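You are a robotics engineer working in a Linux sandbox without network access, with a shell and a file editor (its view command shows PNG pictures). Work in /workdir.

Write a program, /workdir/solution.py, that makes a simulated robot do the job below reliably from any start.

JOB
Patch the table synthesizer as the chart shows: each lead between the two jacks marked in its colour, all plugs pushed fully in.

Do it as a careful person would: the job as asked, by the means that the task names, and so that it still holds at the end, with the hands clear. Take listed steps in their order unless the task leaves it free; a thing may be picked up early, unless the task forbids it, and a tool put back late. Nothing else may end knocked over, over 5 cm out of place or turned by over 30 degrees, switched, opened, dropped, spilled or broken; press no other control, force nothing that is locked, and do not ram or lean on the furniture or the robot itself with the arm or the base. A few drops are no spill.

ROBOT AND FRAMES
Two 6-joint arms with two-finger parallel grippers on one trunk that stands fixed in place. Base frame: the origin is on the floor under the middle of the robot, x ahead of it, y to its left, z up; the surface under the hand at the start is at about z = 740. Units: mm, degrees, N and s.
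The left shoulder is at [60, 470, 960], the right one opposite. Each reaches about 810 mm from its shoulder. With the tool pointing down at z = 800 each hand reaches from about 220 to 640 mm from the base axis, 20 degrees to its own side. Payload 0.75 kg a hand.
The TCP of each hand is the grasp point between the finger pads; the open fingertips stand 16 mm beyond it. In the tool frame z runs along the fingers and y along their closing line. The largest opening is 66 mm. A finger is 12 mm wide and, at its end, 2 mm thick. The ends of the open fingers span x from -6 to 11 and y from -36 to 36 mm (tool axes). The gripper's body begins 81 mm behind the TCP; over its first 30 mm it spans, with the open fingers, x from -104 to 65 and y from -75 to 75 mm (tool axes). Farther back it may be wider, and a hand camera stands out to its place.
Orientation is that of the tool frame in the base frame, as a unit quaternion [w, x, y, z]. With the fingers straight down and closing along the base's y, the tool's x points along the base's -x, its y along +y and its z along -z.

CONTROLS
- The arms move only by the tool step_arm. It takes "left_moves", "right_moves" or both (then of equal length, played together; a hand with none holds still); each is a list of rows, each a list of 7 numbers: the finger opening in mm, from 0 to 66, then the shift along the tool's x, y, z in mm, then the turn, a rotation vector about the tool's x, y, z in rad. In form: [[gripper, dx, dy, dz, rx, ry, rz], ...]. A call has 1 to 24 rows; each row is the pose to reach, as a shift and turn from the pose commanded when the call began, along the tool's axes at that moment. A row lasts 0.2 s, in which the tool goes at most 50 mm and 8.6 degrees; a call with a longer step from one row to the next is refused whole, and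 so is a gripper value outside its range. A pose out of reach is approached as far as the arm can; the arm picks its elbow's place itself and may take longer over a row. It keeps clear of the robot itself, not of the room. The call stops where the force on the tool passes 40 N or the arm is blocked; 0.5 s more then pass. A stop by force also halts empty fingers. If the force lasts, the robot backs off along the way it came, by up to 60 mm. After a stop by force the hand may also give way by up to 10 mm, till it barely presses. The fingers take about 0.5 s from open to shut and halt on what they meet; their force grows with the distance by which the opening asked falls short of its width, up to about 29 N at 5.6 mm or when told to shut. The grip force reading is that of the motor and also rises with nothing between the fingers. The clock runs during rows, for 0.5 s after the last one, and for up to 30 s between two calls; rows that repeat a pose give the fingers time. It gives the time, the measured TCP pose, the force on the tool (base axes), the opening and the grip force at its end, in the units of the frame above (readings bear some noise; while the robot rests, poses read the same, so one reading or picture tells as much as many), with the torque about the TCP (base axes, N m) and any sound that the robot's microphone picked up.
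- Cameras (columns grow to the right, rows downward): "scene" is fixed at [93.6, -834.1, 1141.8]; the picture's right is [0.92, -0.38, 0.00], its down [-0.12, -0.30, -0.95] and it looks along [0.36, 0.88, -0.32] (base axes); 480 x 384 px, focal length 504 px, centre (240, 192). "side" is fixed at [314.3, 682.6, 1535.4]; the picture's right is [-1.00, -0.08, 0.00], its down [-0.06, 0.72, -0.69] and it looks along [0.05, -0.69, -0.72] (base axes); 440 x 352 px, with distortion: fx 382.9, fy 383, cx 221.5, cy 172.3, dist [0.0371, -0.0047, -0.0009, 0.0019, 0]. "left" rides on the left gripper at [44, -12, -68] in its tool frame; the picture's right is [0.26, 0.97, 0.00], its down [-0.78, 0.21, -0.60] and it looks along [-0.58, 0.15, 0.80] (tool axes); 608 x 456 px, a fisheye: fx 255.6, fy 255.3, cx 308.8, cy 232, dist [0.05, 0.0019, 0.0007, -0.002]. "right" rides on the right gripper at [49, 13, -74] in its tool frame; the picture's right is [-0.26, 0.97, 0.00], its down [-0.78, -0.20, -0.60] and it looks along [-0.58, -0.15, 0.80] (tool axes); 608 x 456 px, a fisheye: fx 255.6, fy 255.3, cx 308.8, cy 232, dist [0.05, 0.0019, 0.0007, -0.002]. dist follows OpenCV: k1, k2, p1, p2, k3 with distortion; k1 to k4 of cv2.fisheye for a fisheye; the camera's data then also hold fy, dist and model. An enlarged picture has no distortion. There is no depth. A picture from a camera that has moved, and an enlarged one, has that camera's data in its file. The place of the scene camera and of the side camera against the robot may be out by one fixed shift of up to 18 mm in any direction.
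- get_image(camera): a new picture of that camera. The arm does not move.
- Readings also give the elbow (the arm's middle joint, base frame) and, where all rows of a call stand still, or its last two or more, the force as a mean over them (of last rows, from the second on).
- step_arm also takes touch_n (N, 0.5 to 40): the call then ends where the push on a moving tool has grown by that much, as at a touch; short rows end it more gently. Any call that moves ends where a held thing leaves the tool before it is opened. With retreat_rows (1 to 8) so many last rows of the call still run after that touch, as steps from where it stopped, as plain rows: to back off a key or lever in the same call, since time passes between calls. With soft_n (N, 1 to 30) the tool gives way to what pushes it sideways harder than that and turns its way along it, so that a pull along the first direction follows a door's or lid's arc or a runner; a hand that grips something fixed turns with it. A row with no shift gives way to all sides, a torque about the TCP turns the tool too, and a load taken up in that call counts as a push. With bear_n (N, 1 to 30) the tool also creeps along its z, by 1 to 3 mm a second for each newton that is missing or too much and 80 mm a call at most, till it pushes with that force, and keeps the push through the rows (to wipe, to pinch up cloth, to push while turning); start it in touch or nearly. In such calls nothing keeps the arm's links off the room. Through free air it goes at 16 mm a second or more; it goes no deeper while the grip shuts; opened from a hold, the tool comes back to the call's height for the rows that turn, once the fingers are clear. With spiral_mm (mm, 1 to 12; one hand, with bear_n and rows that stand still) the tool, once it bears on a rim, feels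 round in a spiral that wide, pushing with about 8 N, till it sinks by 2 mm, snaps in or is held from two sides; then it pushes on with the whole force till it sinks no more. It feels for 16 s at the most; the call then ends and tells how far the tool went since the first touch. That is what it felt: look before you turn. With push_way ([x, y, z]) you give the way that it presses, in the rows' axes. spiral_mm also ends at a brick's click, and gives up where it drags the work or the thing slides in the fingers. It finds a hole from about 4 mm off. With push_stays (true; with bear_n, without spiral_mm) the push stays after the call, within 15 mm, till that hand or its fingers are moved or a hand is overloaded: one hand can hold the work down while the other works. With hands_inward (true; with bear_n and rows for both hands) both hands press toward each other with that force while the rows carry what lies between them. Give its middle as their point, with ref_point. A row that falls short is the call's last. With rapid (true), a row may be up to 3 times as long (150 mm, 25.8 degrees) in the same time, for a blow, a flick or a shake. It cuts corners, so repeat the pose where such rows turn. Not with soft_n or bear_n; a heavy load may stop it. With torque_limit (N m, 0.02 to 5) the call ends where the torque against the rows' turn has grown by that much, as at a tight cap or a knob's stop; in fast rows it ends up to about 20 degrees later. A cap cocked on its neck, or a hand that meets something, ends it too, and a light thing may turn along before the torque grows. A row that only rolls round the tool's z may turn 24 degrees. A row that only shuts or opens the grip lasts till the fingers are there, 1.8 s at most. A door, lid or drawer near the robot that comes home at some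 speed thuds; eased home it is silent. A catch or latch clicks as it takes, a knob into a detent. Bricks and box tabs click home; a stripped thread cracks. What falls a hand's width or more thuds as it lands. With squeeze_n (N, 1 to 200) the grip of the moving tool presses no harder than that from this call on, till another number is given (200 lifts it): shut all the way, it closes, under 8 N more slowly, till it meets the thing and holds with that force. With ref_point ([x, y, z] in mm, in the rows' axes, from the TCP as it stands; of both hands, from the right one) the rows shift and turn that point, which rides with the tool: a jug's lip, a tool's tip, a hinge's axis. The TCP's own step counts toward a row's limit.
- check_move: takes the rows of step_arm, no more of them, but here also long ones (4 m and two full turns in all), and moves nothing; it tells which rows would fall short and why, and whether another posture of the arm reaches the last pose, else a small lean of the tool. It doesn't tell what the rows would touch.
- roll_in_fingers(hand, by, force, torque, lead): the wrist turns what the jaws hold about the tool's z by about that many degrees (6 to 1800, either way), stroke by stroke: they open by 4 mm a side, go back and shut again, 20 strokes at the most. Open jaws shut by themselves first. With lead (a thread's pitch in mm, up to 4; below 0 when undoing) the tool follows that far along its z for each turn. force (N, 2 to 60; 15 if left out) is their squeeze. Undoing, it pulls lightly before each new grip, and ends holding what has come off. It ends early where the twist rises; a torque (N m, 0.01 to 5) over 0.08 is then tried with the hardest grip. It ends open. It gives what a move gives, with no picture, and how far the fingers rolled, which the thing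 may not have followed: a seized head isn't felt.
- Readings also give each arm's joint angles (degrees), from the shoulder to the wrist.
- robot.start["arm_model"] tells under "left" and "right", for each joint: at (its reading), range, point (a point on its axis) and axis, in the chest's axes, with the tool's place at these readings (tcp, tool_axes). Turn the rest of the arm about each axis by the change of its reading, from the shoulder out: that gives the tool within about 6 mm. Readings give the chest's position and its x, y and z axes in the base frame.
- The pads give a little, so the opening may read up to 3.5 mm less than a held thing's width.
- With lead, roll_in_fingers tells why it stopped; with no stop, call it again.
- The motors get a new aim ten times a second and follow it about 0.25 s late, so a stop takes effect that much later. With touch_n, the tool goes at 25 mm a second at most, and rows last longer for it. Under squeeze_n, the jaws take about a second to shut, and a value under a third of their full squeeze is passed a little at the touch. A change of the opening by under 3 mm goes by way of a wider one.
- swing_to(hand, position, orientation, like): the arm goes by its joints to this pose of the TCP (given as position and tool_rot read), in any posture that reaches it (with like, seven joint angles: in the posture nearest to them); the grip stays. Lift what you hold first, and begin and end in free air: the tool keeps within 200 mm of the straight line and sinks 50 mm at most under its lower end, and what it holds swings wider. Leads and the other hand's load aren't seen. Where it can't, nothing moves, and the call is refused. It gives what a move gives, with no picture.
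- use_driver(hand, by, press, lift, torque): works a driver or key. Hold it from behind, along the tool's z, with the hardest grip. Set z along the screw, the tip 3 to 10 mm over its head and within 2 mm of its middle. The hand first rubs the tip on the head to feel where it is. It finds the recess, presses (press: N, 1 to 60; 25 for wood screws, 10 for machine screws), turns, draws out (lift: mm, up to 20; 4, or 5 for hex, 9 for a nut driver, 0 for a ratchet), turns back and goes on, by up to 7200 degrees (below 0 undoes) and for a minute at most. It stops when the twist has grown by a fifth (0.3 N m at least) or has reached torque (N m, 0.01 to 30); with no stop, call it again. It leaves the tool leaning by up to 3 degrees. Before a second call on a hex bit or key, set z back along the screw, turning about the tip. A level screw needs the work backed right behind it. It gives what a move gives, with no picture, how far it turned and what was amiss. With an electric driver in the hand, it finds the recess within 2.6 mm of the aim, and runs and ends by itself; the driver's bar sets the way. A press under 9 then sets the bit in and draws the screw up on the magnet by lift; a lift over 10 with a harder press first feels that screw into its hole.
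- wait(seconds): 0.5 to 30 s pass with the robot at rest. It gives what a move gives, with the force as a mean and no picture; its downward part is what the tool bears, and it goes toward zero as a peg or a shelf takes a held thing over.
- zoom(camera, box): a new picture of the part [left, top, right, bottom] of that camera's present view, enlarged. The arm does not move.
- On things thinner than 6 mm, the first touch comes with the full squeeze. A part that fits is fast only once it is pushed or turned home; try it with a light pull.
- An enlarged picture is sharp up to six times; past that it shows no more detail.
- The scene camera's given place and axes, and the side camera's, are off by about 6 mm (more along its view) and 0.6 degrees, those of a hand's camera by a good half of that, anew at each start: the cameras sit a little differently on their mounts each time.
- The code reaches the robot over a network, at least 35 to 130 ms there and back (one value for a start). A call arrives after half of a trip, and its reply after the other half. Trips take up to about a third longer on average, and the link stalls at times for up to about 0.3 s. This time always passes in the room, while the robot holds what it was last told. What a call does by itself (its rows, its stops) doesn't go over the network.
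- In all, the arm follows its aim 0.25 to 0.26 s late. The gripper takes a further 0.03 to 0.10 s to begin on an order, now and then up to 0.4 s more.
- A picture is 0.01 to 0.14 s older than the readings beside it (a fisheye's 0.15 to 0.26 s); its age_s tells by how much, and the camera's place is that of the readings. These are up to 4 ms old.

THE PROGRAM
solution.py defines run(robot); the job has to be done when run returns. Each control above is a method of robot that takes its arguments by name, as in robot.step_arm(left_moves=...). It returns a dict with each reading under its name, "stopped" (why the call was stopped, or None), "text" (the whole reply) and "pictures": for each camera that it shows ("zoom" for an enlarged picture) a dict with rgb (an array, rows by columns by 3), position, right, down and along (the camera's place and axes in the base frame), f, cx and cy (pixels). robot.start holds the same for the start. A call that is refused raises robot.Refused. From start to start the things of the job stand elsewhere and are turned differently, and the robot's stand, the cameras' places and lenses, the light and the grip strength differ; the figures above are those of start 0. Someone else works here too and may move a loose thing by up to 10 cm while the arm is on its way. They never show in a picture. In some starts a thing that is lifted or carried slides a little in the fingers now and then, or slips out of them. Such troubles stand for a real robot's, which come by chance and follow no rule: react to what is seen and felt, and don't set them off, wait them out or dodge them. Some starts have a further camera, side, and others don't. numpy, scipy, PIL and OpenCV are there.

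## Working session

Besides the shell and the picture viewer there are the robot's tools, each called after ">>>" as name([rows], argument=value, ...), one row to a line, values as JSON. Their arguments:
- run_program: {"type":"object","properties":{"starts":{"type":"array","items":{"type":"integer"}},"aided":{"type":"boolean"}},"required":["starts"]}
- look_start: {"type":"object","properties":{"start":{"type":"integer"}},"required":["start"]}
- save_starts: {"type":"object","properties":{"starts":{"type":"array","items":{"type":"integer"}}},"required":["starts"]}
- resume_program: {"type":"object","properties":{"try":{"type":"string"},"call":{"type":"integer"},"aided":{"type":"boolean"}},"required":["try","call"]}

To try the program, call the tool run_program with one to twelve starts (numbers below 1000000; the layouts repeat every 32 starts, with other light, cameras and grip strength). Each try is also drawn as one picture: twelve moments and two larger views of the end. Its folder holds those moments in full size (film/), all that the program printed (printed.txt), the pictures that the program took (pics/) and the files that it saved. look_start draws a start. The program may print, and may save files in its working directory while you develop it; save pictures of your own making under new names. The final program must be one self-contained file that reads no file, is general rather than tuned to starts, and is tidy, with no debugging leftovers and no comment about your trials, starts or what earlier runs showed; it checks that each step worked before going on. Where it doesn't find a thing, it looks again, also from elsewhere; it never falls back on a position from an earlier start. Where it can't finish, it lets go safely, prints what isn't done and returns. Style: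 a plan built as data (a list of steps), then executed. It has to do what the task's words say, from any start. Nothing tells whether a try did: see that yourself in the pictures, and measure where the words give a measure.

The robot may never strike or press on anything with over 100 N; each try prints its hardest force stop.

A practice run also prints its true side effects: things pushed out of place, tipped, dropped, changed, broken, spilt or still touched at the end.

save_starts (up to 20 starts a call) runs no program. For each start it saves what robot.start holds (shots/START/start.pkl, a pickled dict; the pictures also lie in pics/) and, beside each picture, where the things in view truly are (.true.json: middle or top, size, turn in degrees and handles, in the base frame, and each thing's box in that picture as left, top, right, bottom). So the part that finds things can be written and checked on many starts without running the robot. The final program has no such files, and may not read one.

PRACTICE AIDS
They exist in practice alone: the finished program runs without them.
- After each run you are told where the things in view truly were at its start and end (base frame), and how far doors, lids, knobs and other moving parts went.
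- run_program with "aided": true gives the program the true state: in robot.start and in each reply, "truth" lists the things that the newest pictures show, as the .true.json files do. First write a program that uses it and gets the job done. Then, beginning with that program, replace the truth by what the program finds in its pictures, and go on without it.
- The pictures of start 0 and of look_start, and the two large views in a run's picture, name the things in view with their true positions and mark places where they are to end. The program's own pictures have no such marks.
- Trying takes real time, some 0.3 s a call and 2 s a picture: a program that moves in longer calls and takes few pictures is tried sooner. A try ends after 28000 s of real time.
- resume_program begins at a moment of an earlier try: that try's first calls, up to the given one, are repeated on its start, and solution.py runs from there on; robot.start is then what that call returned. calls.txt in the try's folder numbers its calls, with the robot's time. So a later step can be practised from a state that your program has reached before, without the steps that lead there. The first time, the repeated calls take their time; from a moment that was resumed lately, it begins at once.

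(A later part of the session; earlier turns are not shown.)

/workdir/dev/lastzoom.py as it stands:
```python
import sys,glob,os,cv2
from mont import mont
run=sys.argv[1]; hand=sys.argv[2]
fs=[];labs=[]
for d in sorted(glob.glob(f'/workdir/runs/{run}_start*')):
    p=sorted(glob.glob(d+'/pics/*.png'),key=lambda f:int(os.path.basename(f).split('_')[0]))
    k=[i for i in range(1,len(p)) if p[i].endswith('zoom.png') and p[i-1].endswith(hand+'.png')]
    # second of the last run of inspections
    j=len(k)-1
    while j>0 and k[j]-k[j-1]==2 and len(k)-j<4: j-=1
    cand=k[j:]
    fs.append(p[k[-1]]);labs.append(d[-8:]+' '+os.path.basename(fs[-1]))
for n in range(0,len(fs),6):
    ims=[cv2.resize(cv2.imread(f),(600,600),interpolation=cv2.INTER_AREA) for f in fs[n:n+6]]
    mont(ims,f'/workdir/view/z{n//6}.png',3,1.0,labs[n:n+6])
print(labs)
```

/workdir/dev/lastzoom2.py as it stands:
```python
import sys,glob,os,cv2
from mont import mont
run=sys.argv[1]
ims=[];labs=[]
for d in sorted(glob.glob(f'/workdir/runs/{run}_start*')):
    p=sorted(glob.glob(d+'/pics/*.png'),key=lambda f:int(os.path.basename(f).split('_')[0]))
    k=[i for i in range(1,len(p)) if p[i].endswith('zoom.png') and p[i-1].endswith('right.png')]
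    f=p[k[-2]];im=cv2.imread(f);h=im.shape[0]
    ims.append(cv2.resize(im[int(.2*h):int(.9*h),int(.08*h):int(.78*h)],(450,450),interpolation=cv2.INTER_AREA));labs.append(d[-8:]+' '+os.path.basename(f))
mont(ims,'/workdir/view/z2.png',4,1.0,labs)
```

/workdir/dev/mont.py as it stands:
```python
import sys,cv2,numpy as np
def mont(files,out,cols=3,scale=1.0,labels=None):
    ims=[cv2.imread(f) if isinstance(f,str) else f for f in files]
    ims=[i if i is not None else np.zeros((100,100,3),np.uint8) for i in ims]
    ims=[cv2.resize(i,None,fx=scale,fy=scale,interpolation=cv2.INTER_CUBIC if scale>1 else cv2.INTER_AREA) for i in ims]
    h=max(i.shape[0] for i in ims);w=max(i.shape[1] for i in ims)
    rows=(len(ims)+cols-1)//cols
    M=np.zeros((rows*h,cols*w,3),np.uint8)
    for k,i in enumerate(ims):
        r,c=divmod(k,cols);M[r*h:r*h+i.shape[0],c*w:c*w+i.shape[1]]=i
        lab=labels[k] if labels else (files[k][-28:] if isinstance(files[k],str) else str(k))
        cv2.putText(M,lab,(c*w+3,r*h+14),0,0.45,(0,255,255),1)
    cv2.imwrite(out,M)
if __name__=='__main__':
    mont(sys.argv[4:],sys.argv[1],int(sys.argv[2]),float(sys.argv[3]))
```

View /workdir/view/z2.png

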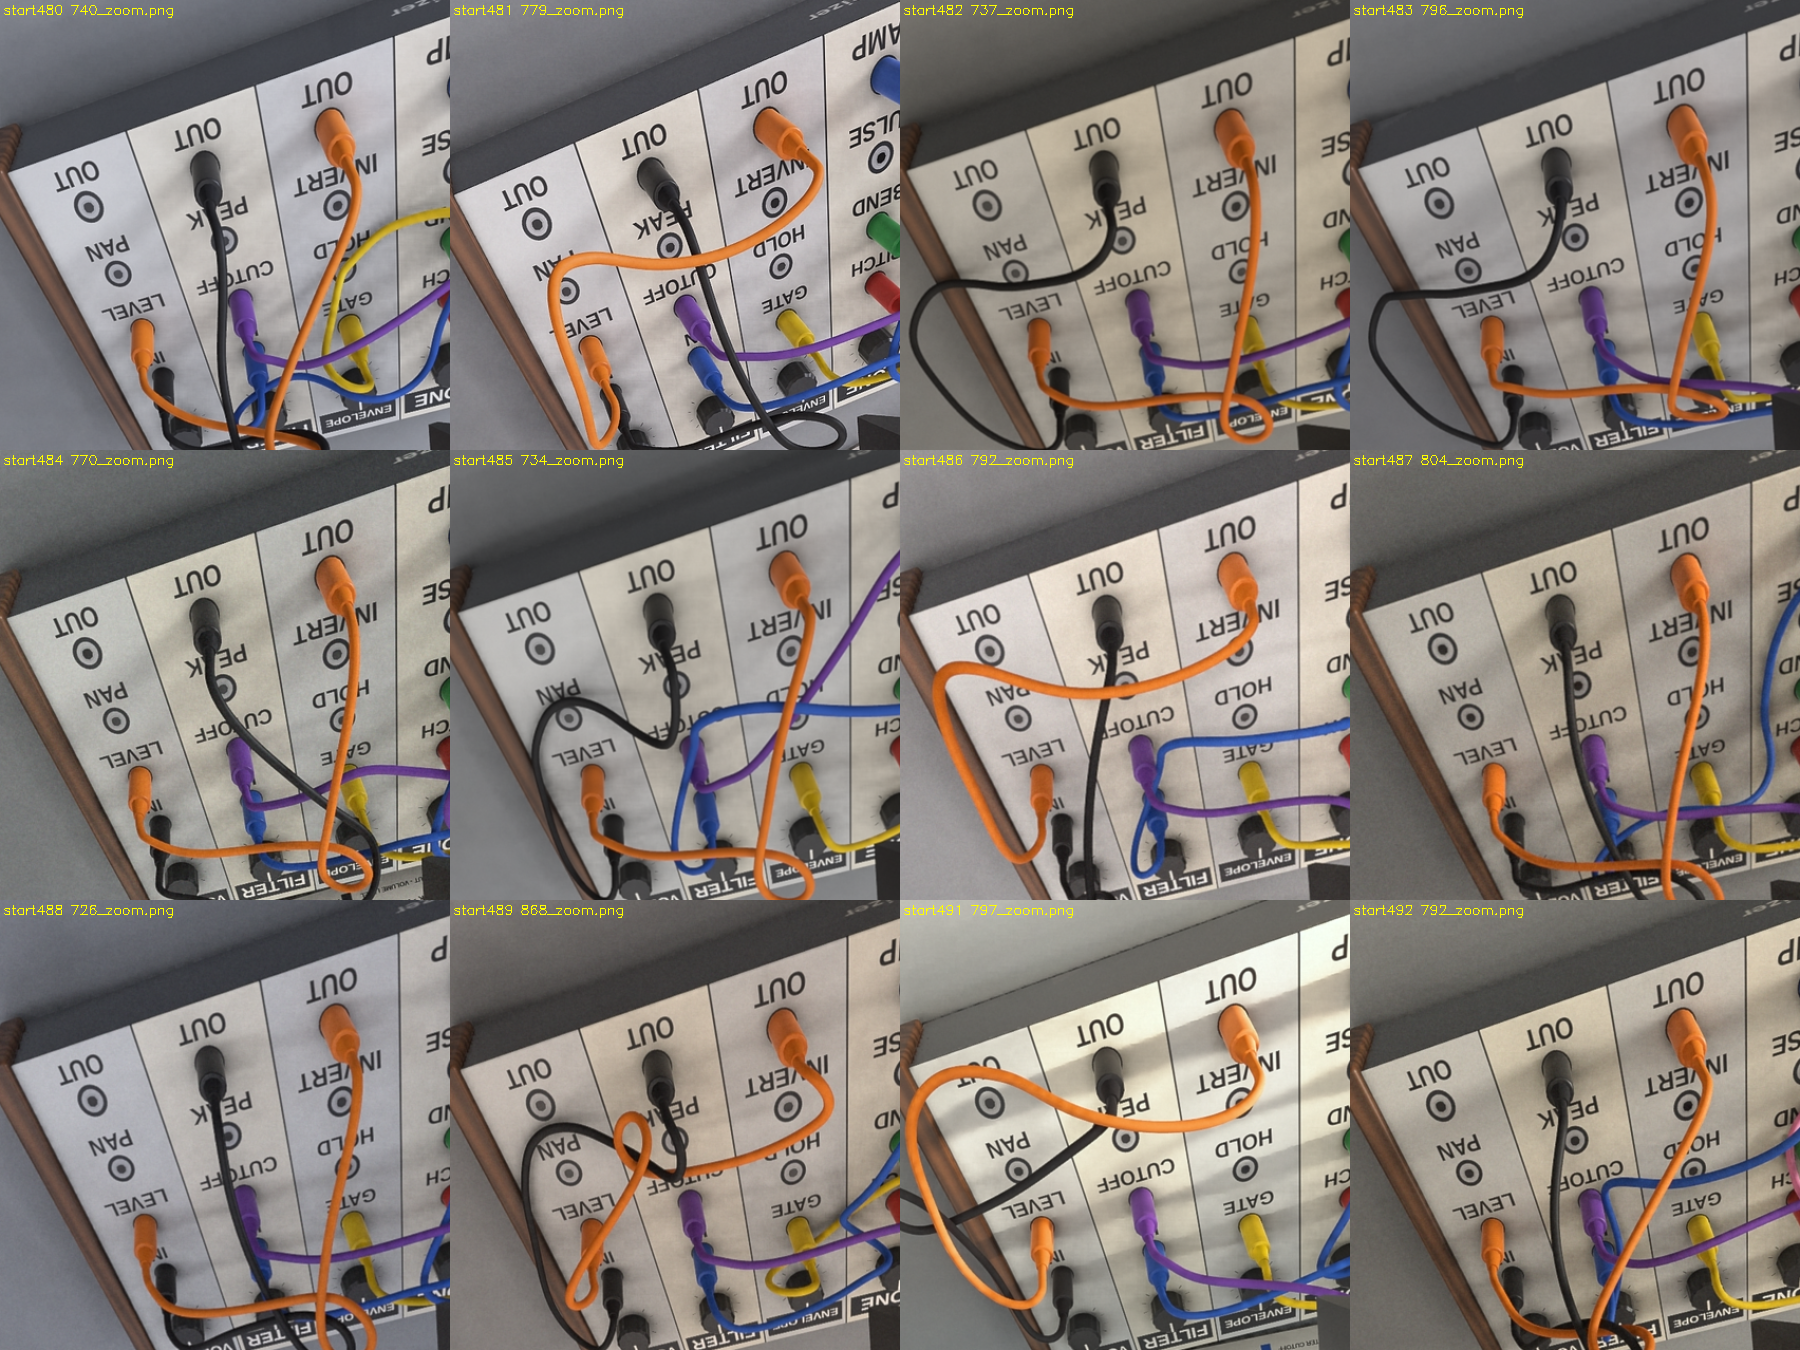

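```bash
cd /workdir; cmp solution.py old/final_a.py && echo same
```

```text
same
```

>>> run_program(starts=[490,493,494,495,496,497,498,499,500,501,506,510])

```text
start 490: the program ran to its end; ended at 962 s after 682 calls; force stops 0; side effects: none; picture: runs/041_start490/film.png
truly, at the start (base frame, mm): red patch lead middle [298.0, -212.0, 743.0]; red plug middle [296.0, -115.0, 746.0], turned 8.0 degrees; red plug middle [334.0, -122.0, 746.0], turned 46.0 degrees; yellow patch lead middle [420.0, 493.0, 743.0]; yellow plug middle [393.0, 400.0, 746.0], turned 28.0 degrees; yellow plug middle [431.0, 396.0, 746.0], turned 127.0 degrees; pink patch lead middle [662.0, 445.0, 743.0]; pink plug middle [606.0, 366.0, 746.0], turned -9.0 degrees; pink plug middle [640.0, 350.0, 746.0], turned 137.0 degrees; green patch lead middle [322.0, -120.0, 744.0]; green plug middle [319.0, -23.0, 746.0], turned -9.0 degrees; green plug middle [356.0, -30.0, 746.0], turned -7.0 degrees; purple patch lead middle [554.0, -207.0, 743.0]; purple plug middle [543.0, -111.0, 746.0], turned 151.0 degrees; purple plug middle [581.0, -114.0, 746.0], turned 16.0 degrees; blue patch lead middle [349.0, 445.0, 743.0]
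truly, at the end (base frame, mm): red patch lead middle [549.0, 192.0, 842.0]; red plug middle [509.0, 140.0, 807.0], turned 145.0 degrees; red plug middle [510.0, 252.0, 807.0], turned 0.0 degrees; yellow patch lead middle [507.0, 162.0, 850.0]; yellow plug middle [478.0, 252.0, 807.0], turned 115.0 degrees; yellow plug middle [508.0, 84.0, 807.0], turned -87.0 degrees; pink patch lead middle [433.0, 206.0, 831.0]; pink plug middle [477.0, 196.0, 807.0], turned 177.0 degrees; pink plug middle [414.0, 253.0, 807.0], turned 0.0 degrees; green patch lead middle [499.0, 193.0, 824.0]; green plug middle [445.0, 197.0, 807.0], turned 15.0 degrees; green plug middle [476.0, 140.0, 807.0], turned -5.0 degrees; purple patch lead middle [468.0, 124.0, 856.0]; purple plug middle [475.0, 28.0, 807.0], turned 6.0 degrees; purple plug middle [413.0, 197.0, 807.0], turned -138.0 degrees; blue patch lead middle [487.0, 105.0, 856.0]
All leads are patched.

start 493: the program ran to its end; ended at 983 s after 715 calls; force stops 0; side effects: none; picture: runs/041_start493/film.png
truly, at the start (base frame, mm): red patch lead middle [408.0, -265.0, 743.0]; red plug middle [387.0, -171.0, 746.0], turned 130.0 degrees; red plug middle [425.0, -170.0, 746.0], turned 22.0 degrees; yellow patch lead middle [373.0, 416.0, 743.0]; yellow plug middle [369.0, 319.0, 746.0], turned 46.0 degrees; yellow plug middle [407.0, 325.0, 746.0], turned 137.0 degrees; pink patch lead middle [548.0, 420.0, 746.0]; pink plug middle [577.0, 329.0, 746.0], turned 175.0 degrees; pink plug middle [593.0, 341.0, 747.0], turned -111.0 degrees; green patch lead middle [306.0, -168.0, 743.0]; green plug middle [282.0, -74.0, 746.0], turned 24.0 degrees; green plug middle [320.0, -72.0, 746.0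], turned 172.0 degrees; purple patch lead middle [665.0, -211.0, 743.0]; purple plug middle [635.0, -118.0, 746.0], turned 162.0 degrees; purple plug middle [673.0, -114.0, 746.0], turned 27.0 degrees; blue patch lead middle [315.0, 442.0, 743.0]
truly, at the end (base frame, mm): red patch lead middle [537.0, 144.0, 853.0]; red plug middle [496.0, 200.0, 807.0], turned 10.0 degrees; red plug middle [496.0, 88.0, 807.0], turned 43.0 degrees; yellow patch lead middle [503.0, 117.0, 858.0]; yellow plug middle [496.0, 32.0, 807.0], turned 97.0 degrees; yellow plug middle [464.0, 200.0, 807.0], turned 167.0 degrees; pink patch lead middle [472.0, 203.0, 846.0]; pink plug middle [464.0, 144.0, 807.0], turned 4.0 degrees; pink plug middle [400.0, 200.0, 807.0], turned -29.0 degrees; green patch lead middle [489.0, 133.0, 871.0]; green plug middle [432.0, 144.0, 807.0], turned 9.0 degrees; green plug middle [464.0, 88.0, 807.0], turned 12.0 degrees; purple patch lead middle [435.0, 70.0, 864.0]; purple plug middle [465.0, -24.0, 807.0], turned 21.0 degrees; purple plug middle [400.0, 144.0, 807.0], turned 26.0 degrees; blue patch lead middle [475.0, 53.0, 858.0]
patch purple - the plug first had to be laid within easier reach
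All leads are patched.

start 494: the program ran to its end; ended at 954 s after 710 calls; force stops 0; side effects: none; picture: runs/041_start494/film.png
truly, at the start (base frame, mm): red patch lead middle [432.0, -313.0, 744.0]; red plug middle [394.0, -225.0, 746.0], turned -165.0 degrees; red plug middle [429.0, -217.0, 746.0], turned -168.0 degrees; yellow patch lead middle [458.0, 392.0, 745.0]; yellow plug middle [409.0, 316.0, 746.0], turned -39.0 degrees; yellow plug middle [444.0, 298.0, 747.0], turned -28.0 degrees; pink patch lead middle [537.0, 297.0, 743.0]; pink plug middle [580.0, 210.0, 746.0], turned 142.0 degrees; pink plug middle [611.0, 233.0, 746.0], turned -155.0 degrees; green patch lead middle [338.0, -338.0, 743.0]; green plug middle [304.0, -247.0, 746.0], turned 29.0 degrees; green plug middle [342.0, -241.0, 746.0], turned 177.0 degrees; purple patch lead middle [558.0, -352.0, 743.0]; purple plug middle [583.0, -258.0, 746.0], turned 130.0 degrees; purple plug middle [617.0, -275.0, 746.0], turned -5.0 degrees; blue patch lead middle [342.0, 365.0, 743.0]
truly, at the end (base frame, mm): red patch lead middle [470.0, 99.0, 860.0]; red plug middle [433.0, 155.0, 807.0], turned -3.0 degrees; red plug middle [429.0, 44.0, 807.0], turned 18.0 degrees; yellow patch lead middle [436.0, 77.0, 858.0]; yellow plug middle [401.0, 156.0, 807.0], turned -20.0 degrees; yellow plug middle [427.0, -12.0, 807.0], turned -68.0 degrees; pink patch lead middle [414.0, 153.0, 857.0]; pink plug middle [337.0, 159.0, 807.0], turned 154.0 degrees; pink plug middle [399.0, 101.0, 807.0], turned 177.0 degrees; green patch lead middle [404.0, 76.0, 885.0]; green plug middle [397.0, 45.0, 807.0], turned -2.0 degrees; green plug middle [367.0, 102.0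, 807.0], turned 63.0 degrees; purple patch lead middle [379.0, 20.0, 882.0]; purple plug middle [393.0, -67.0, 807.0], turned 21.0 degrees; purple plug middle [335.0, 103.0, 807.0], turned -130.0 degrees; blue patch lead middle [407.0, -5.0, 847.0]
All leads are patched.

start 495: the program ran to its end; ended at 907 s after 685 calls; force stops 0; side effects: none; picture: runs/041_start495/film.png
truly, at the start (base frame, mm): red patch lead middle [417.0, -324.0, 743.0]; red plug middle [398.0, -229.0, 746.0], turned 128.0 degrees; red plug middle [436.0, -229.0, 746.0], turned 20.0 degrees; yellow patch lead middle [382.0, 393.0, 743.0]; yellow plug middle [368.0, 297.0, 746.0], turned 36.0 degrees; yellow plug middle [405.0, 299.0, 746.0], turned 135.0 degrees; pink patch lead middle [558.0, 332.0, 744.0]; pink plug middle [594.0, 241.0, 746.0], turned -107.0 degrees; pink plug middle [624.0, 263.0, 746.0], turned -93.0 degrees; green patch lead middle [325.0, -333.0, 743.0]; green plug middle [319.0, -237.0, 746.0], turned 13.0 degrees; green plug middle [356.0, -242.0, 746.0], turned 161.0 degrees; purple patch lead middle [582.0, -307.0, 743.0]; purple plug middle [594.0, -211.0, 746.0], turned 137.0 degrees; purple plug middle [630.0, -223.0, 746.0], turned 2.0 degrees; blue patch lead middle [277.0, 339.0, 743.0]
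truly, at the end (base frame, mm): red patch lead middle [478.0, 95.0, 855.0]; red plug middle [441.0, 151.0, 807.0], turned -12.0 degrees; red plug middle [435.0, 39.0, 807.0], turned 23.0 degrees; yellow patch lead middle [447.0, 68.0, 855.0]; yellow plug middle [409.0, 152.0, 807.0], turned 164.0 degrees; yellow plug middle [432.0, -17.0, 807.0], turned -70.0 degrees; pink patch lead middle [361.0, 93.0, 847.0]; pink plug middle [406.0, 97.0, 807.0], turned 157.0 degrees; pink plug middle [345.0, 156.0, 807.0], turned -15.0 degrees; green patch lead middle [418.0, 76.0, 881.0]; green plug middle [403.0, 41.0, 807.0], turned -1.0 degrees; green plug middle [374.0, 98.0, 807.0], turned 76.0 degrees; purple patch lead middle [388.0, 21.0, 857.0]; purple plug middle [397.0, -71.0, 807.0], turned 1.0 degrees; purple plug middle [342.0, 100.0, 807.0], turned -114.0 degrees; blue patch lead middle [412.0, 5.0, 857.0]
All leads are patched.

start 496: the program ran to its end; ended at 1150 s after 795 calls; force stops 0; side effects: none; picture: runs/041_start496/film.png
truly, at the start (base frame, mm): red patch lead middle [533.0, -194.0, 748.0]; red plug middle [462.0, -131.0, 746.0], turned -127.0 degrees; red plug middle [482.0, -120.0, 747.0], turned -142.0 degrees; yellow patch lead middle [476.0, 478.0, 743.0]; yellow plug middle [441.0, 388.0, 746.0], turned 23.0 degrees; yellow plug middle [478.0, 381.0, 746.0], turned 123.0 degrees; pink patch lead middle [700.0, 338.0, 743.0]; pink plug middle [652.0, 253.0, 746.0], turned -3.0 degrees; pink plug middle [688.0, 242.0, 746.0], turned 143.0 degrees; green patch lead middle [389.0, -224.0, 743.0]; green plug middle [352.0, -135.0, 746.0], turned 32.0 degrees; green plug middle [389.0, -127.0, 746.0],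 turned -180.0 degrees; purple patch lead middle [616.0, -218.0, 743.0]; purple plug middle [601.0, -123.0, 746.0], turned 129.0 degrees; purple plug middle [639.0, -124.0, 746.0], turned 43.0 degrees; blue patch lead middle [346.0, 462.0, 743.0]
truly, at the end (base frame, mm): red patch lead middle [553.0, 184.0, 846.0]; red plug middle [521.0, 247.0, 807.0], turned -149.0 degrees; red plug middle [507.0, 136.0, 807.0], turned -55.0 degrees; yellow patch lead middle [516.0, 166.0, 860.0]; yellow plug middle [500.0, 81.0, 807.0], turned 107.0 degrees; yellow plug middle [489.0, 251.0, 807.0], turned 173.0 degrees; pink patch lead middle [498.0, 255.0, 847.0]; pink plug middle [425.0, 259.0, 807.0], turned 162.0 degrees; pink plug middle [482.0, 196.0, 807.0], turned -154.0 degrees; green patch lead middle [474.0, 156.0, 827.0]; green plug middle [450.0, 200.0, 807.0], turned -4.0 degrees; green plug middle [475.0, 140.0, 807.0], turned -169.0 degrees; purple patch lead middle [465.0, 124.0, 858.0]; purple plug middle [461.0, 29.0, 807.0], turned -20.0 degrees; purple plug middle [418.0, 203.0, 807.0], turned -135.0 degrees; blue patch lead middle [481.0, 104.0, 858.0]
patch green - the plug is out of reach
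patch green - the plug is out of reach
patch green - the plug is out of reach
All leads are patched.

start 497: the program ran to its end; ended at 1095 s after 795 calls; force stops 0; side effects: none; picture: runs/041_start497/film.png
truly, at the start (base frame, mm): red patch lead middle [392.0, -241.0, 743.0]; red plug middle [377.0, -145.0, 746.0], turned 126.0 degrees; red plug middle [415.0, -147.0, 746.0], turned 18.0 degrees; yellow patch lead middle [418.0, 447.0, 743.0]; yellow plug middle [394.0, 353.0, 746.0], turned 30.0 degrees; yellow plug middle [432.0, 351.0, 746.0], turned 130.0 degrees; pink patch lead middle [571.0, 472.0, 743.0]; pink plug middle [549.0, 378.0, 746.0], turned 16.0 degrees; pink plug middle [586.0, 376.0, 746.0], turned 156.0 degrees; green patch lead middle [293.0, -266.0, 743.0]; green plug middle [289.0, -168.0, 746.0], turned 12.0 degrees; green plug middle [327.0, -175.0, 746.0], turned 160.0 degrees; purple patch lead middle [555.0, -241.0, 744.0]; purple plug middle [571.0, -146.0, 746.0], turned -22.0 degrees; purple plug middle [606.0, -158.0, 746.0], turned -21.0 degrees; blue patch lead middle [316.0, 471.0, 743.0]
truly, at the end (base frame, mm): red patch lead middle [511.0, 208.0, 844.0]; red plug middle [477.0, 146.0, 807.0], turned 133.0 degrees; red plug middle [464.0, 257.0, 807.0], turned 33.0 degrees; yellow patch lead middle [483.0, 176.0, 854.0]; yellow plug middle [433.0, 253.0, 807.0], turned 177.0 degrees; yellow plug middle [483.0, 90.0, 807.0], turned -58.0 degrees; pink patch lead middle [451.0, 232.0, 846.0]; pink plug middle [439.0, 198.0, 807.0], turned -166.0 degrees; pink plug middle [369.0, 247.0, 807.0], turned -37.0 degrees; green patch lead middle [467.0, 190.0, 858.0]; green plug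 middle [445.0, 142.0, 807.0], turned 171.0 degrees; green plug middle [407.0, 194.0, 807.0], turned 48.0 degrees; purple patch lead middle [399.0, 115.0, 838.0]; purple plug middle [457.0, 31.0, 807.0], turned 20.0 degrees; purple plug middle [375.0, 191.0, 807.0], turned -124.0 degrees; blue patch lead middle [462.0, 96.0, 844.0]
All leads are patched.

start 498: the program ran to its end; ended at 963 s after 744 calls; force stops 0; side effects: none; picture: runs/041_start498/film.png
truly, at the start (base frame, mm): red patch lead middle [461.0, -333.0, 743.0]; red plug middle [451.0, -237.0, 746.0], turned 123.0 degrees; red plug middle [489.0, -240.0, 746.0], turned 15.0 degrees; yellow patch lead middle [461.0, 372.0, 743.0]; yellow plug middle [443.0, 277.0, 746.0], turned 50.0 degrees; yellow plug middle [481.0, 277.0, 746.0], turned 116.0 degrees; pink patch lead middle [674.0, 346.0, 743.0]; pink plug middle [642.0, 254.0, 746.0], turned 7.0 degrees; pink plug middle [680.0, 249.0, 746.0], turned 154.0 degrees; green patch lead middle [342.0, -367.0, 743.0]; green plug middle [359.0, -271.0, 746.0], turned 0.0 degrees; green plug middle [394.0, -285.0, 746.0], turned 147.0 degrees; purple patch lead middle [643.0, -341.0, 743.0]; purple plug middle [616.0, -248.0, 746.0], turned 160.0 degrees; purple plug middle [654.0, -245.0, 746.0], turned 25.0 degrees; blue patch lead middle [332.0, 353.0, 743.0]
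truly, at the end (base frame, mm): red patch lead middle [569.0, 94.0, 844.0]; red plug middle [548.0, 40.0, 807.0], turned 28.0 degrees; red plug middle [529.0, 151.0, 807.0], turned 71.0 degrees; yellow patch lead middle [554.0, 70.0, 845.0]; yellow plug middle [497.0, 145.0, 807.0], turned 168.0 degrees; yellow plug middle [557.0, -15.0, 807.0], turned -74.0 degrees; pink patch lead middle [516.0, 128.0, 851.0]; pink plug middle [506.0, 90.0, 807.0], turned -177.0 degrees; pink plug middle [434.0, 134.0, 807.0], turned -46.0 degrees; green patch lead middle [532.0, 81.0, 872.0]; green plug middle [475.0, 84.0, 807.0], turned -5.0 degrees; green plug middle [516.0, 35.0, 807.0], turned 34.0 degrees; purple patch lead middle [507.0, 16.0, 856.0]; purple plug middle [535.0, -75.0, 807.0], turned 7.0 degrees; purple plug middle [444.0, 79.0, 807.0], turned -132.0 degrees; blue patch lead middle [537.0, -11.0, 843.0]
All leads are patched.

start 499: the program ran to its end; ended at 1134 s after 857 calls; force stops 0; side effects: none; picture: runs/041_start499/film.png
truly, at the start (base frame, mm): red patch lead middle [401.0, -326.0, 743.0]; red plug middle [399.0, -229.0, 746.0], turned 118.0 degrees; red plug middle [436.0, -236.0, 746.0], turned 10.0 degrees; yellow patch lead middle [408.0, 357.0, 743.0]; yellow plug middle [386.0, 263.0, 746.0], turned 31.0 degrees; yellow plug middle [424.0, 261.0, 746.0], turned 131.0 degrees; pink patch lead middle [569.0, 362.0, 743.0]; pink plug middle [551.0, 266.0, 746.0], turned 16.0 degrees; pink plug middle [589.0, 267.0, 746.0], turned 163.0 degrees; green patch lead middle [302.0, -360.0, 743.0]; green plug middle [312.0, -263.0, 746.0], turned 4.0 degrees; green plug middle [348.0, -274.0, 746.0], turned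 151.0 degrees; purple patch lead middle [559.0, -370.0, 743.0]; purple plug middle [549.0, -273.0, 746.0], turned 164.0 degrees; purple plug middle [587.0, -277.0, 746.0], turned 155.0 degrees; blue patch lead middle [301.0, 360.0, 743.0]
truly, at the end (base frame, mm): red patch lead middle [465.0, 94.0, 846.0]; red plug middle [445.0, 37.0, 807.0], turned 20.0 degrees; red plug middle [430.0, 148.0, 807.0], turned 73.0 degrees; yellow patch lead middle [451.0, 68.0, 847.0]; yellow plug middle [399.0, 143.0, 807.0], turned 178.0 degrees; yellow plug middle [453.0, -19.0, 807.0], turned -74.0 degrees; pink patch lead middle [393.0, 127.0, 889.0]; pink plug middle [406.0, 88.0, 807.0], turned 165.0 degrees; pink plug middle [335.0, 135.0, 807.0], turned 5.0 degrees; green patch lead middle [430.0, 78.0, 875.0]; green plug middle [374.0, 84.0, 807.0], turned -8.0 degrees; green plug middle [413.0, 33.0, 807.0], turned 14.0 degrees; purple patch lead middle [408.0, 21.0, 855.0]; purple plug middle [428.0, -78.0, 807.0], turned 14.0 degrees; purple plug middle [343.0, 79.0, 807.0], turned -175.0 degrees; blue patch lead middle [430.0, -4.0, 858.0]
patch black - the plug is out of reach
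patch black - the plug is out of reach
patch black - the plug is not where it was seen
All leads are patched.

start 500: the program ran to its end; ended at 982 s after 726 calls; force stops 0; side effects: none; picture: runs/041_start500/film.png
truly, at the start (base frame, mm): red patch lead middle [425.0, -459.0, 743.0]; red plug middle [413.0, -363.0, 746.0], turned 123.0 degrees; red plug middle [451.0, -366.0, 746.0], turned 15.0 degrees; yellow patch lead middle [420.0, 235.0, 744.0]; yellow plug middle [444.0, 144.0, 746.0], turned -156.0 degrees; yellow plug middle [471.0, 152.0, 746.0], turned -157.0 degrees; pink patch lead middle [684.0, 269.0, 743.0]; pink plug middle [655.0, 176.0, 746.0], turned 9.0 degrees; pink plug middle [693.0, 172.0, 746.0], turned 156.0 degrees; green patch lead middle [334.0, -448.0, 743.0]; green plug middle [334.0, -350.0, 746.0], turned 9.0 degrees; green plug middle [371.0, -358.0, 746.0], turned 157.0 degrees; purple patch lead middle [633.0, -431.0, 743.0]; purple plug middle [588.0, -345.0, 746.0], turned 172.0 degrees; purple plug middle [625.0, -335.0, 746.0], turned 37.0 degrees; blue patch lead middle [377.0, 242.0, 744.0]
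truly, at the end (base frame, mm): red patch lead middle [539.0, -2.0, 861.0]; red plug middle [504.0, -58.0, 807.0], turned 2.0 degrees; red plug middle [506.0, 54.0, 807.0], turned 58.0 degrees; yellow patch lead middle [511.0, -27.0, 864.0]; yellow plug middle [503.0, -114.0, 807.0], turned 107.0 degrees; yellow plug middle [474.0, 54.0, 807.0], turned 150.0 degrees; pink patch lead middle [487.0, 42.0, 861.0]; pink plug middle [473.0, -2.0, 807.0], turned -168.0 degrees; pink plug middle [410.0, 55.0, 807.0], turned -67.0 degrees; green patch lead middle [497.0, -14.0, 872.0]; green plug middle [441.0, -1.0, 807.0], turned -17.0 degrees; green plug middle [472.0, -58.0, 807.0], turned 24.0 degrees; purple patch lead middle [462.0, -78.0, 867.0]; purple plug middle [409.0, -1.0, 807.0], turned 20.0 degrees; purple plug middle [471.0, -170.0, 807.0], turned 16.0 degrees; blue patch lead middle [457.0, -144.0, 826.0]
All leads are patched.

start 501: the program ran to its end; ended at 933 s after 711 calls; force stops 0; side effects: none; picture: runs/041_start501/film.png
truly, at the start (base frame, mm): red patch lead middle [390.0, -307.0, 743.0]; red plug middle [376.0, -211.0, 746.0], turned 118.0 degrees; red plug middle [414.0, -213.0, 746.0], turned 20.0 degrees; yellow patch lead middle [368.0, 349.0, 744.0]; yellow plug middle [377.0, 252.0, 746.0], turned -167.0 degrees; yellow plug middle [410.0, 263.0, 746.0], turned -165.0 degrees; pink patch lead middle [720.0, 322.0, 743.0]; pink plug middle [650.0, 255.0, 746.0], turned -20.0 degrees; pink plug middle [681.0, 233.0, 746.0], turned 127.0 degrees; green patch lead middle [338.0, -376.0, 743.0]; green plug middle [320.0, -281.0, 746.0], turned 20.0 degrees; green plug middle [358.0, -281.0, 746.0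], turned 168.0 degrees; purple patch lead middle [608.0, -292.0, 743.0]; purple plug middle [580.0, -199.0, 746.0], turned 161.0 degrees; purple plug middle [617.0, -195.0, 746.0], turned 26.0 degrees; blue patch lead middle [326.0, 370.0, 744.0]
truly, at the end (base frame, mm): red patch lead middle [497.0, 105.0, 858.0]; red plug middle [459.0, 159.0, 807.0], turned 10.0 degrees; red plug middle [457.0, 48.0, 807.0], turned 25.0 degrees; yellow patch lead middle [466.0, 78.0, 859.0]; yellow plug middle [456.0, -8.0, 807.0], turned 130.0 degrees; yellow plug middle [427.0, 160.0, 807.0], turned 160.0 degrees; pink patch lead middle [426.0, 119.0, 834.0]; pink plug middle [426.0, 104.0, 807.0], turned 175.0 degrees; pink plug middle [363.0, 161.0, 807.0], turned -76.0 degrees; green patch lead middle [451.0, 88.0, 871.0]; green plug middle [394.0, 105.0, 807.0], turned -18.0 degrees; green plug middle [425.0, 48.0, 807.0], turned 24.0 degrees; purple patch lead middle [415.0, 31.0, 851.0]; purple plug middle [422.0, -64.0, 807.0], turned 22.0 degrees; purple plug middle [362.0, 105.0, 807.0], turned -149.0 degrees; blue patch lead middle [414.0, -35.0, 837.0]
All leads are patched.

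start 506: the program ran to its end; ended at 916 s after 668 calls; force stops 0; side effects: none; picture: runs/041_start506/film.png
truly, at the start (base frame, mm): red patch lead middle [417.0, -302.0, 743.0]; red plug middle [402.0, -206.0, 746.0], turned 126.0 degrees; red plug middle [439.0, -208.0, 746.0], turned 18.0 degrees; yellow patch lead middle [378.0, 436.0, 743.0]; yellow plug middle [372.0, 339.0, 746.0], turned 76.0 degrees; yellow plug middle [409.0, 344.0, 746.0], turned 106.0 degrees; pink patch lead middle [535.0, 380.0, 743.0]; pink plug middle [558.0, 284.0, 746.0], turned 35.0 degrees; pink plug middle [592.0, 304.0, 746.0], turned 136.0 degrees; green patch lead middle [299.0, -326.0, 743.0]; green plug middle [305.0, -229.0, 746.0], turned 6.0 degrees; green plug middle [342.0, -239.0, 746.0], turned 154.0 degrees; purple patch lead middle [633.0, -255.0, 743.0]; purple plug middle [571.0, -180.0, 746.0], turned -176.0 degrees; purple plug middle [605.0, -162.0, 746.0], turned 49.0 degrees; blue patch lead middle [311.0, 358.0, 743.0]
truly, at the end (base frame, mm): red patch lead middle [521.0, 135.0, 851.0]; red plug middle [485.0, 70.0, 807.0], turned 5.0 degrees; red plug middle [485.0, 182.0, 807.0], turned 97.0 degrees; yellow patch lead middle [491.0, 100.0, 859.0]; yellow plug middle [485.0, 14.0, 807.0], turned 114.0 degrees; yellow plug middle [453.0, 182.0, 807.0], turned 180.0 degrees; pink patch lead middle [463.0, 185.0, 854.0]; pink plug middle [389.0, 182.0, 807.0], turned 147.0 degrees; pink plug middle [453.0, 126.0, 807.0], turned 179.0 degrees; green patch lead middle [457.0, 101.0, 883.0]; green plug middle [453.0, 70.0, 807.0], turned 1.0 degrees; green plug middle [421.0, 126.0, 807.0], turned 67.0 degrees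; purple patch lead middle [439.0, 48.0, 872.0]; purple plug middle [389.0, 126.0, 807.0], turned 26.0 degrees; purple plug middle [452.0, -42.0, 807.0], turned 4.0 degrees; blue patch lead middle [465.0, 20.0, 845.0]
All leads are patched.

start 510: the program ran to its end; ended at 934 s after 690 calls; force stops 0; side effects: none; picture: runs/041_start510/film.png
truly, at the start (base frame, mm): red patch lead middle [433.0, -341.0, 743.0]; red plug middle [411.0, -248.0, 746.0], turned 44.0 degrees; red plug middle [444.0, -245.0, 746.0], turned 33.0 degrees; yellow patch lead middle [377.0, 229.0, 746.0]; yellow plug middle [349.0, 139.0, 746.0], turned 37.0 degrees; yellow plug middle [382.0, 157.0, 746.0], turned -159.0 degrees; pink patch lead middle [625.0, 337.0, 743.0]; pink plug middle [607.0, 242.0, 746.0], turned 15.0 degrees; pink plug middle [645.0, 242.0, 746.0], turned 162.0 degrees; green patch lead middle [310.0, -320.0, 742.0]; green plug middle [336.0, -226.0, 746.0], turned -27.0 degrees; green plug middle [370.0, -243.0, 746.0], turned -27.0 degrees; purple patch lead middle [611.0, -326.0, 743.0]; purple plug middle [606.0, -229.0, 746.0], turned 120.0 degrees; purple plug middle [644.0, -235.0, 746.0], turned 38.0 degrees; blue patch lead middle [356.0, 327.0, 743.0]
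truly, at the end (base frame, mm): red patch lead middle [588.0, 88.0, 860.0]; red plug middle [548.0, 141.0, 807.0], turned -11.0 degrees; red plug middle [549.0, 29.0, 807.0], turned 37.0 degrees; yellow patch lead middle [555.0, 57.0, 854.0]; yellow plug middle [516.0, 141.0, 807.0], turned 172.0 degrees; yellow plug middle [549.0, -27.0, 807.0], turned -37.0 degrees; pink patch lead middle [527.0, 145.0, 853.0]; pink plug middle [452.0, 141.0, 807.0], turned 165.0 degrees; pink plug middle [516.0, 85.0, 807.0], turned 178.0 degrees; green patch lead middle [539.0, 70.0, 875.0]; green plug middle [485.0, 85.0, 807.0], turned -20.0 degrees; green plug middle [516.0, 29.0, 807.0], turned 25.0 degrees; purple patch lead middle [515.0, 17.0, 868.0]; purple plug middle [452.0, 85.0, 807.0], turned 43.0 degrees; purple plug middle [517.0, -83.0, 807.0], turned 5.0 degrees; blue patch lead middle [528.0, -5.0, 855.0]
All leads are patched.
```

```bash
cd /workdir/dev; python3 lastzoom.py 041 right; python3 lastzoom2.py 041; python3 - <<'E'
import cv2,numpy as np
a=cv2.imread('/workdir/view/z0.png');b=cv2.imread('/workdir/view/z1.png')
t=[m[r*600+180:r*600+560,c*600:c*600+600] for m in (a,b) for r in range(2) for c in range(3)]
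cv2.imwrite('/workdir/view/z0.png',np.vstack([np.hstack(t[i:i+3]) for i in range(0,12,3)]))
E
```

```text
['start490 728_zoom.png', 'start493 763_zoom.png', 'start494 757_zoom.png', 'start495 731_zoom.png', 'start496 846_zoom.png', 'start497 845_zoom.png', 'start498 792_zoom.png', 'start499 907_zoom.png', 'start500 774_zoom.png', 'start501 758_zoom.png', 'start506 715_zoom.png', 'start510 737_zoom.png']
```

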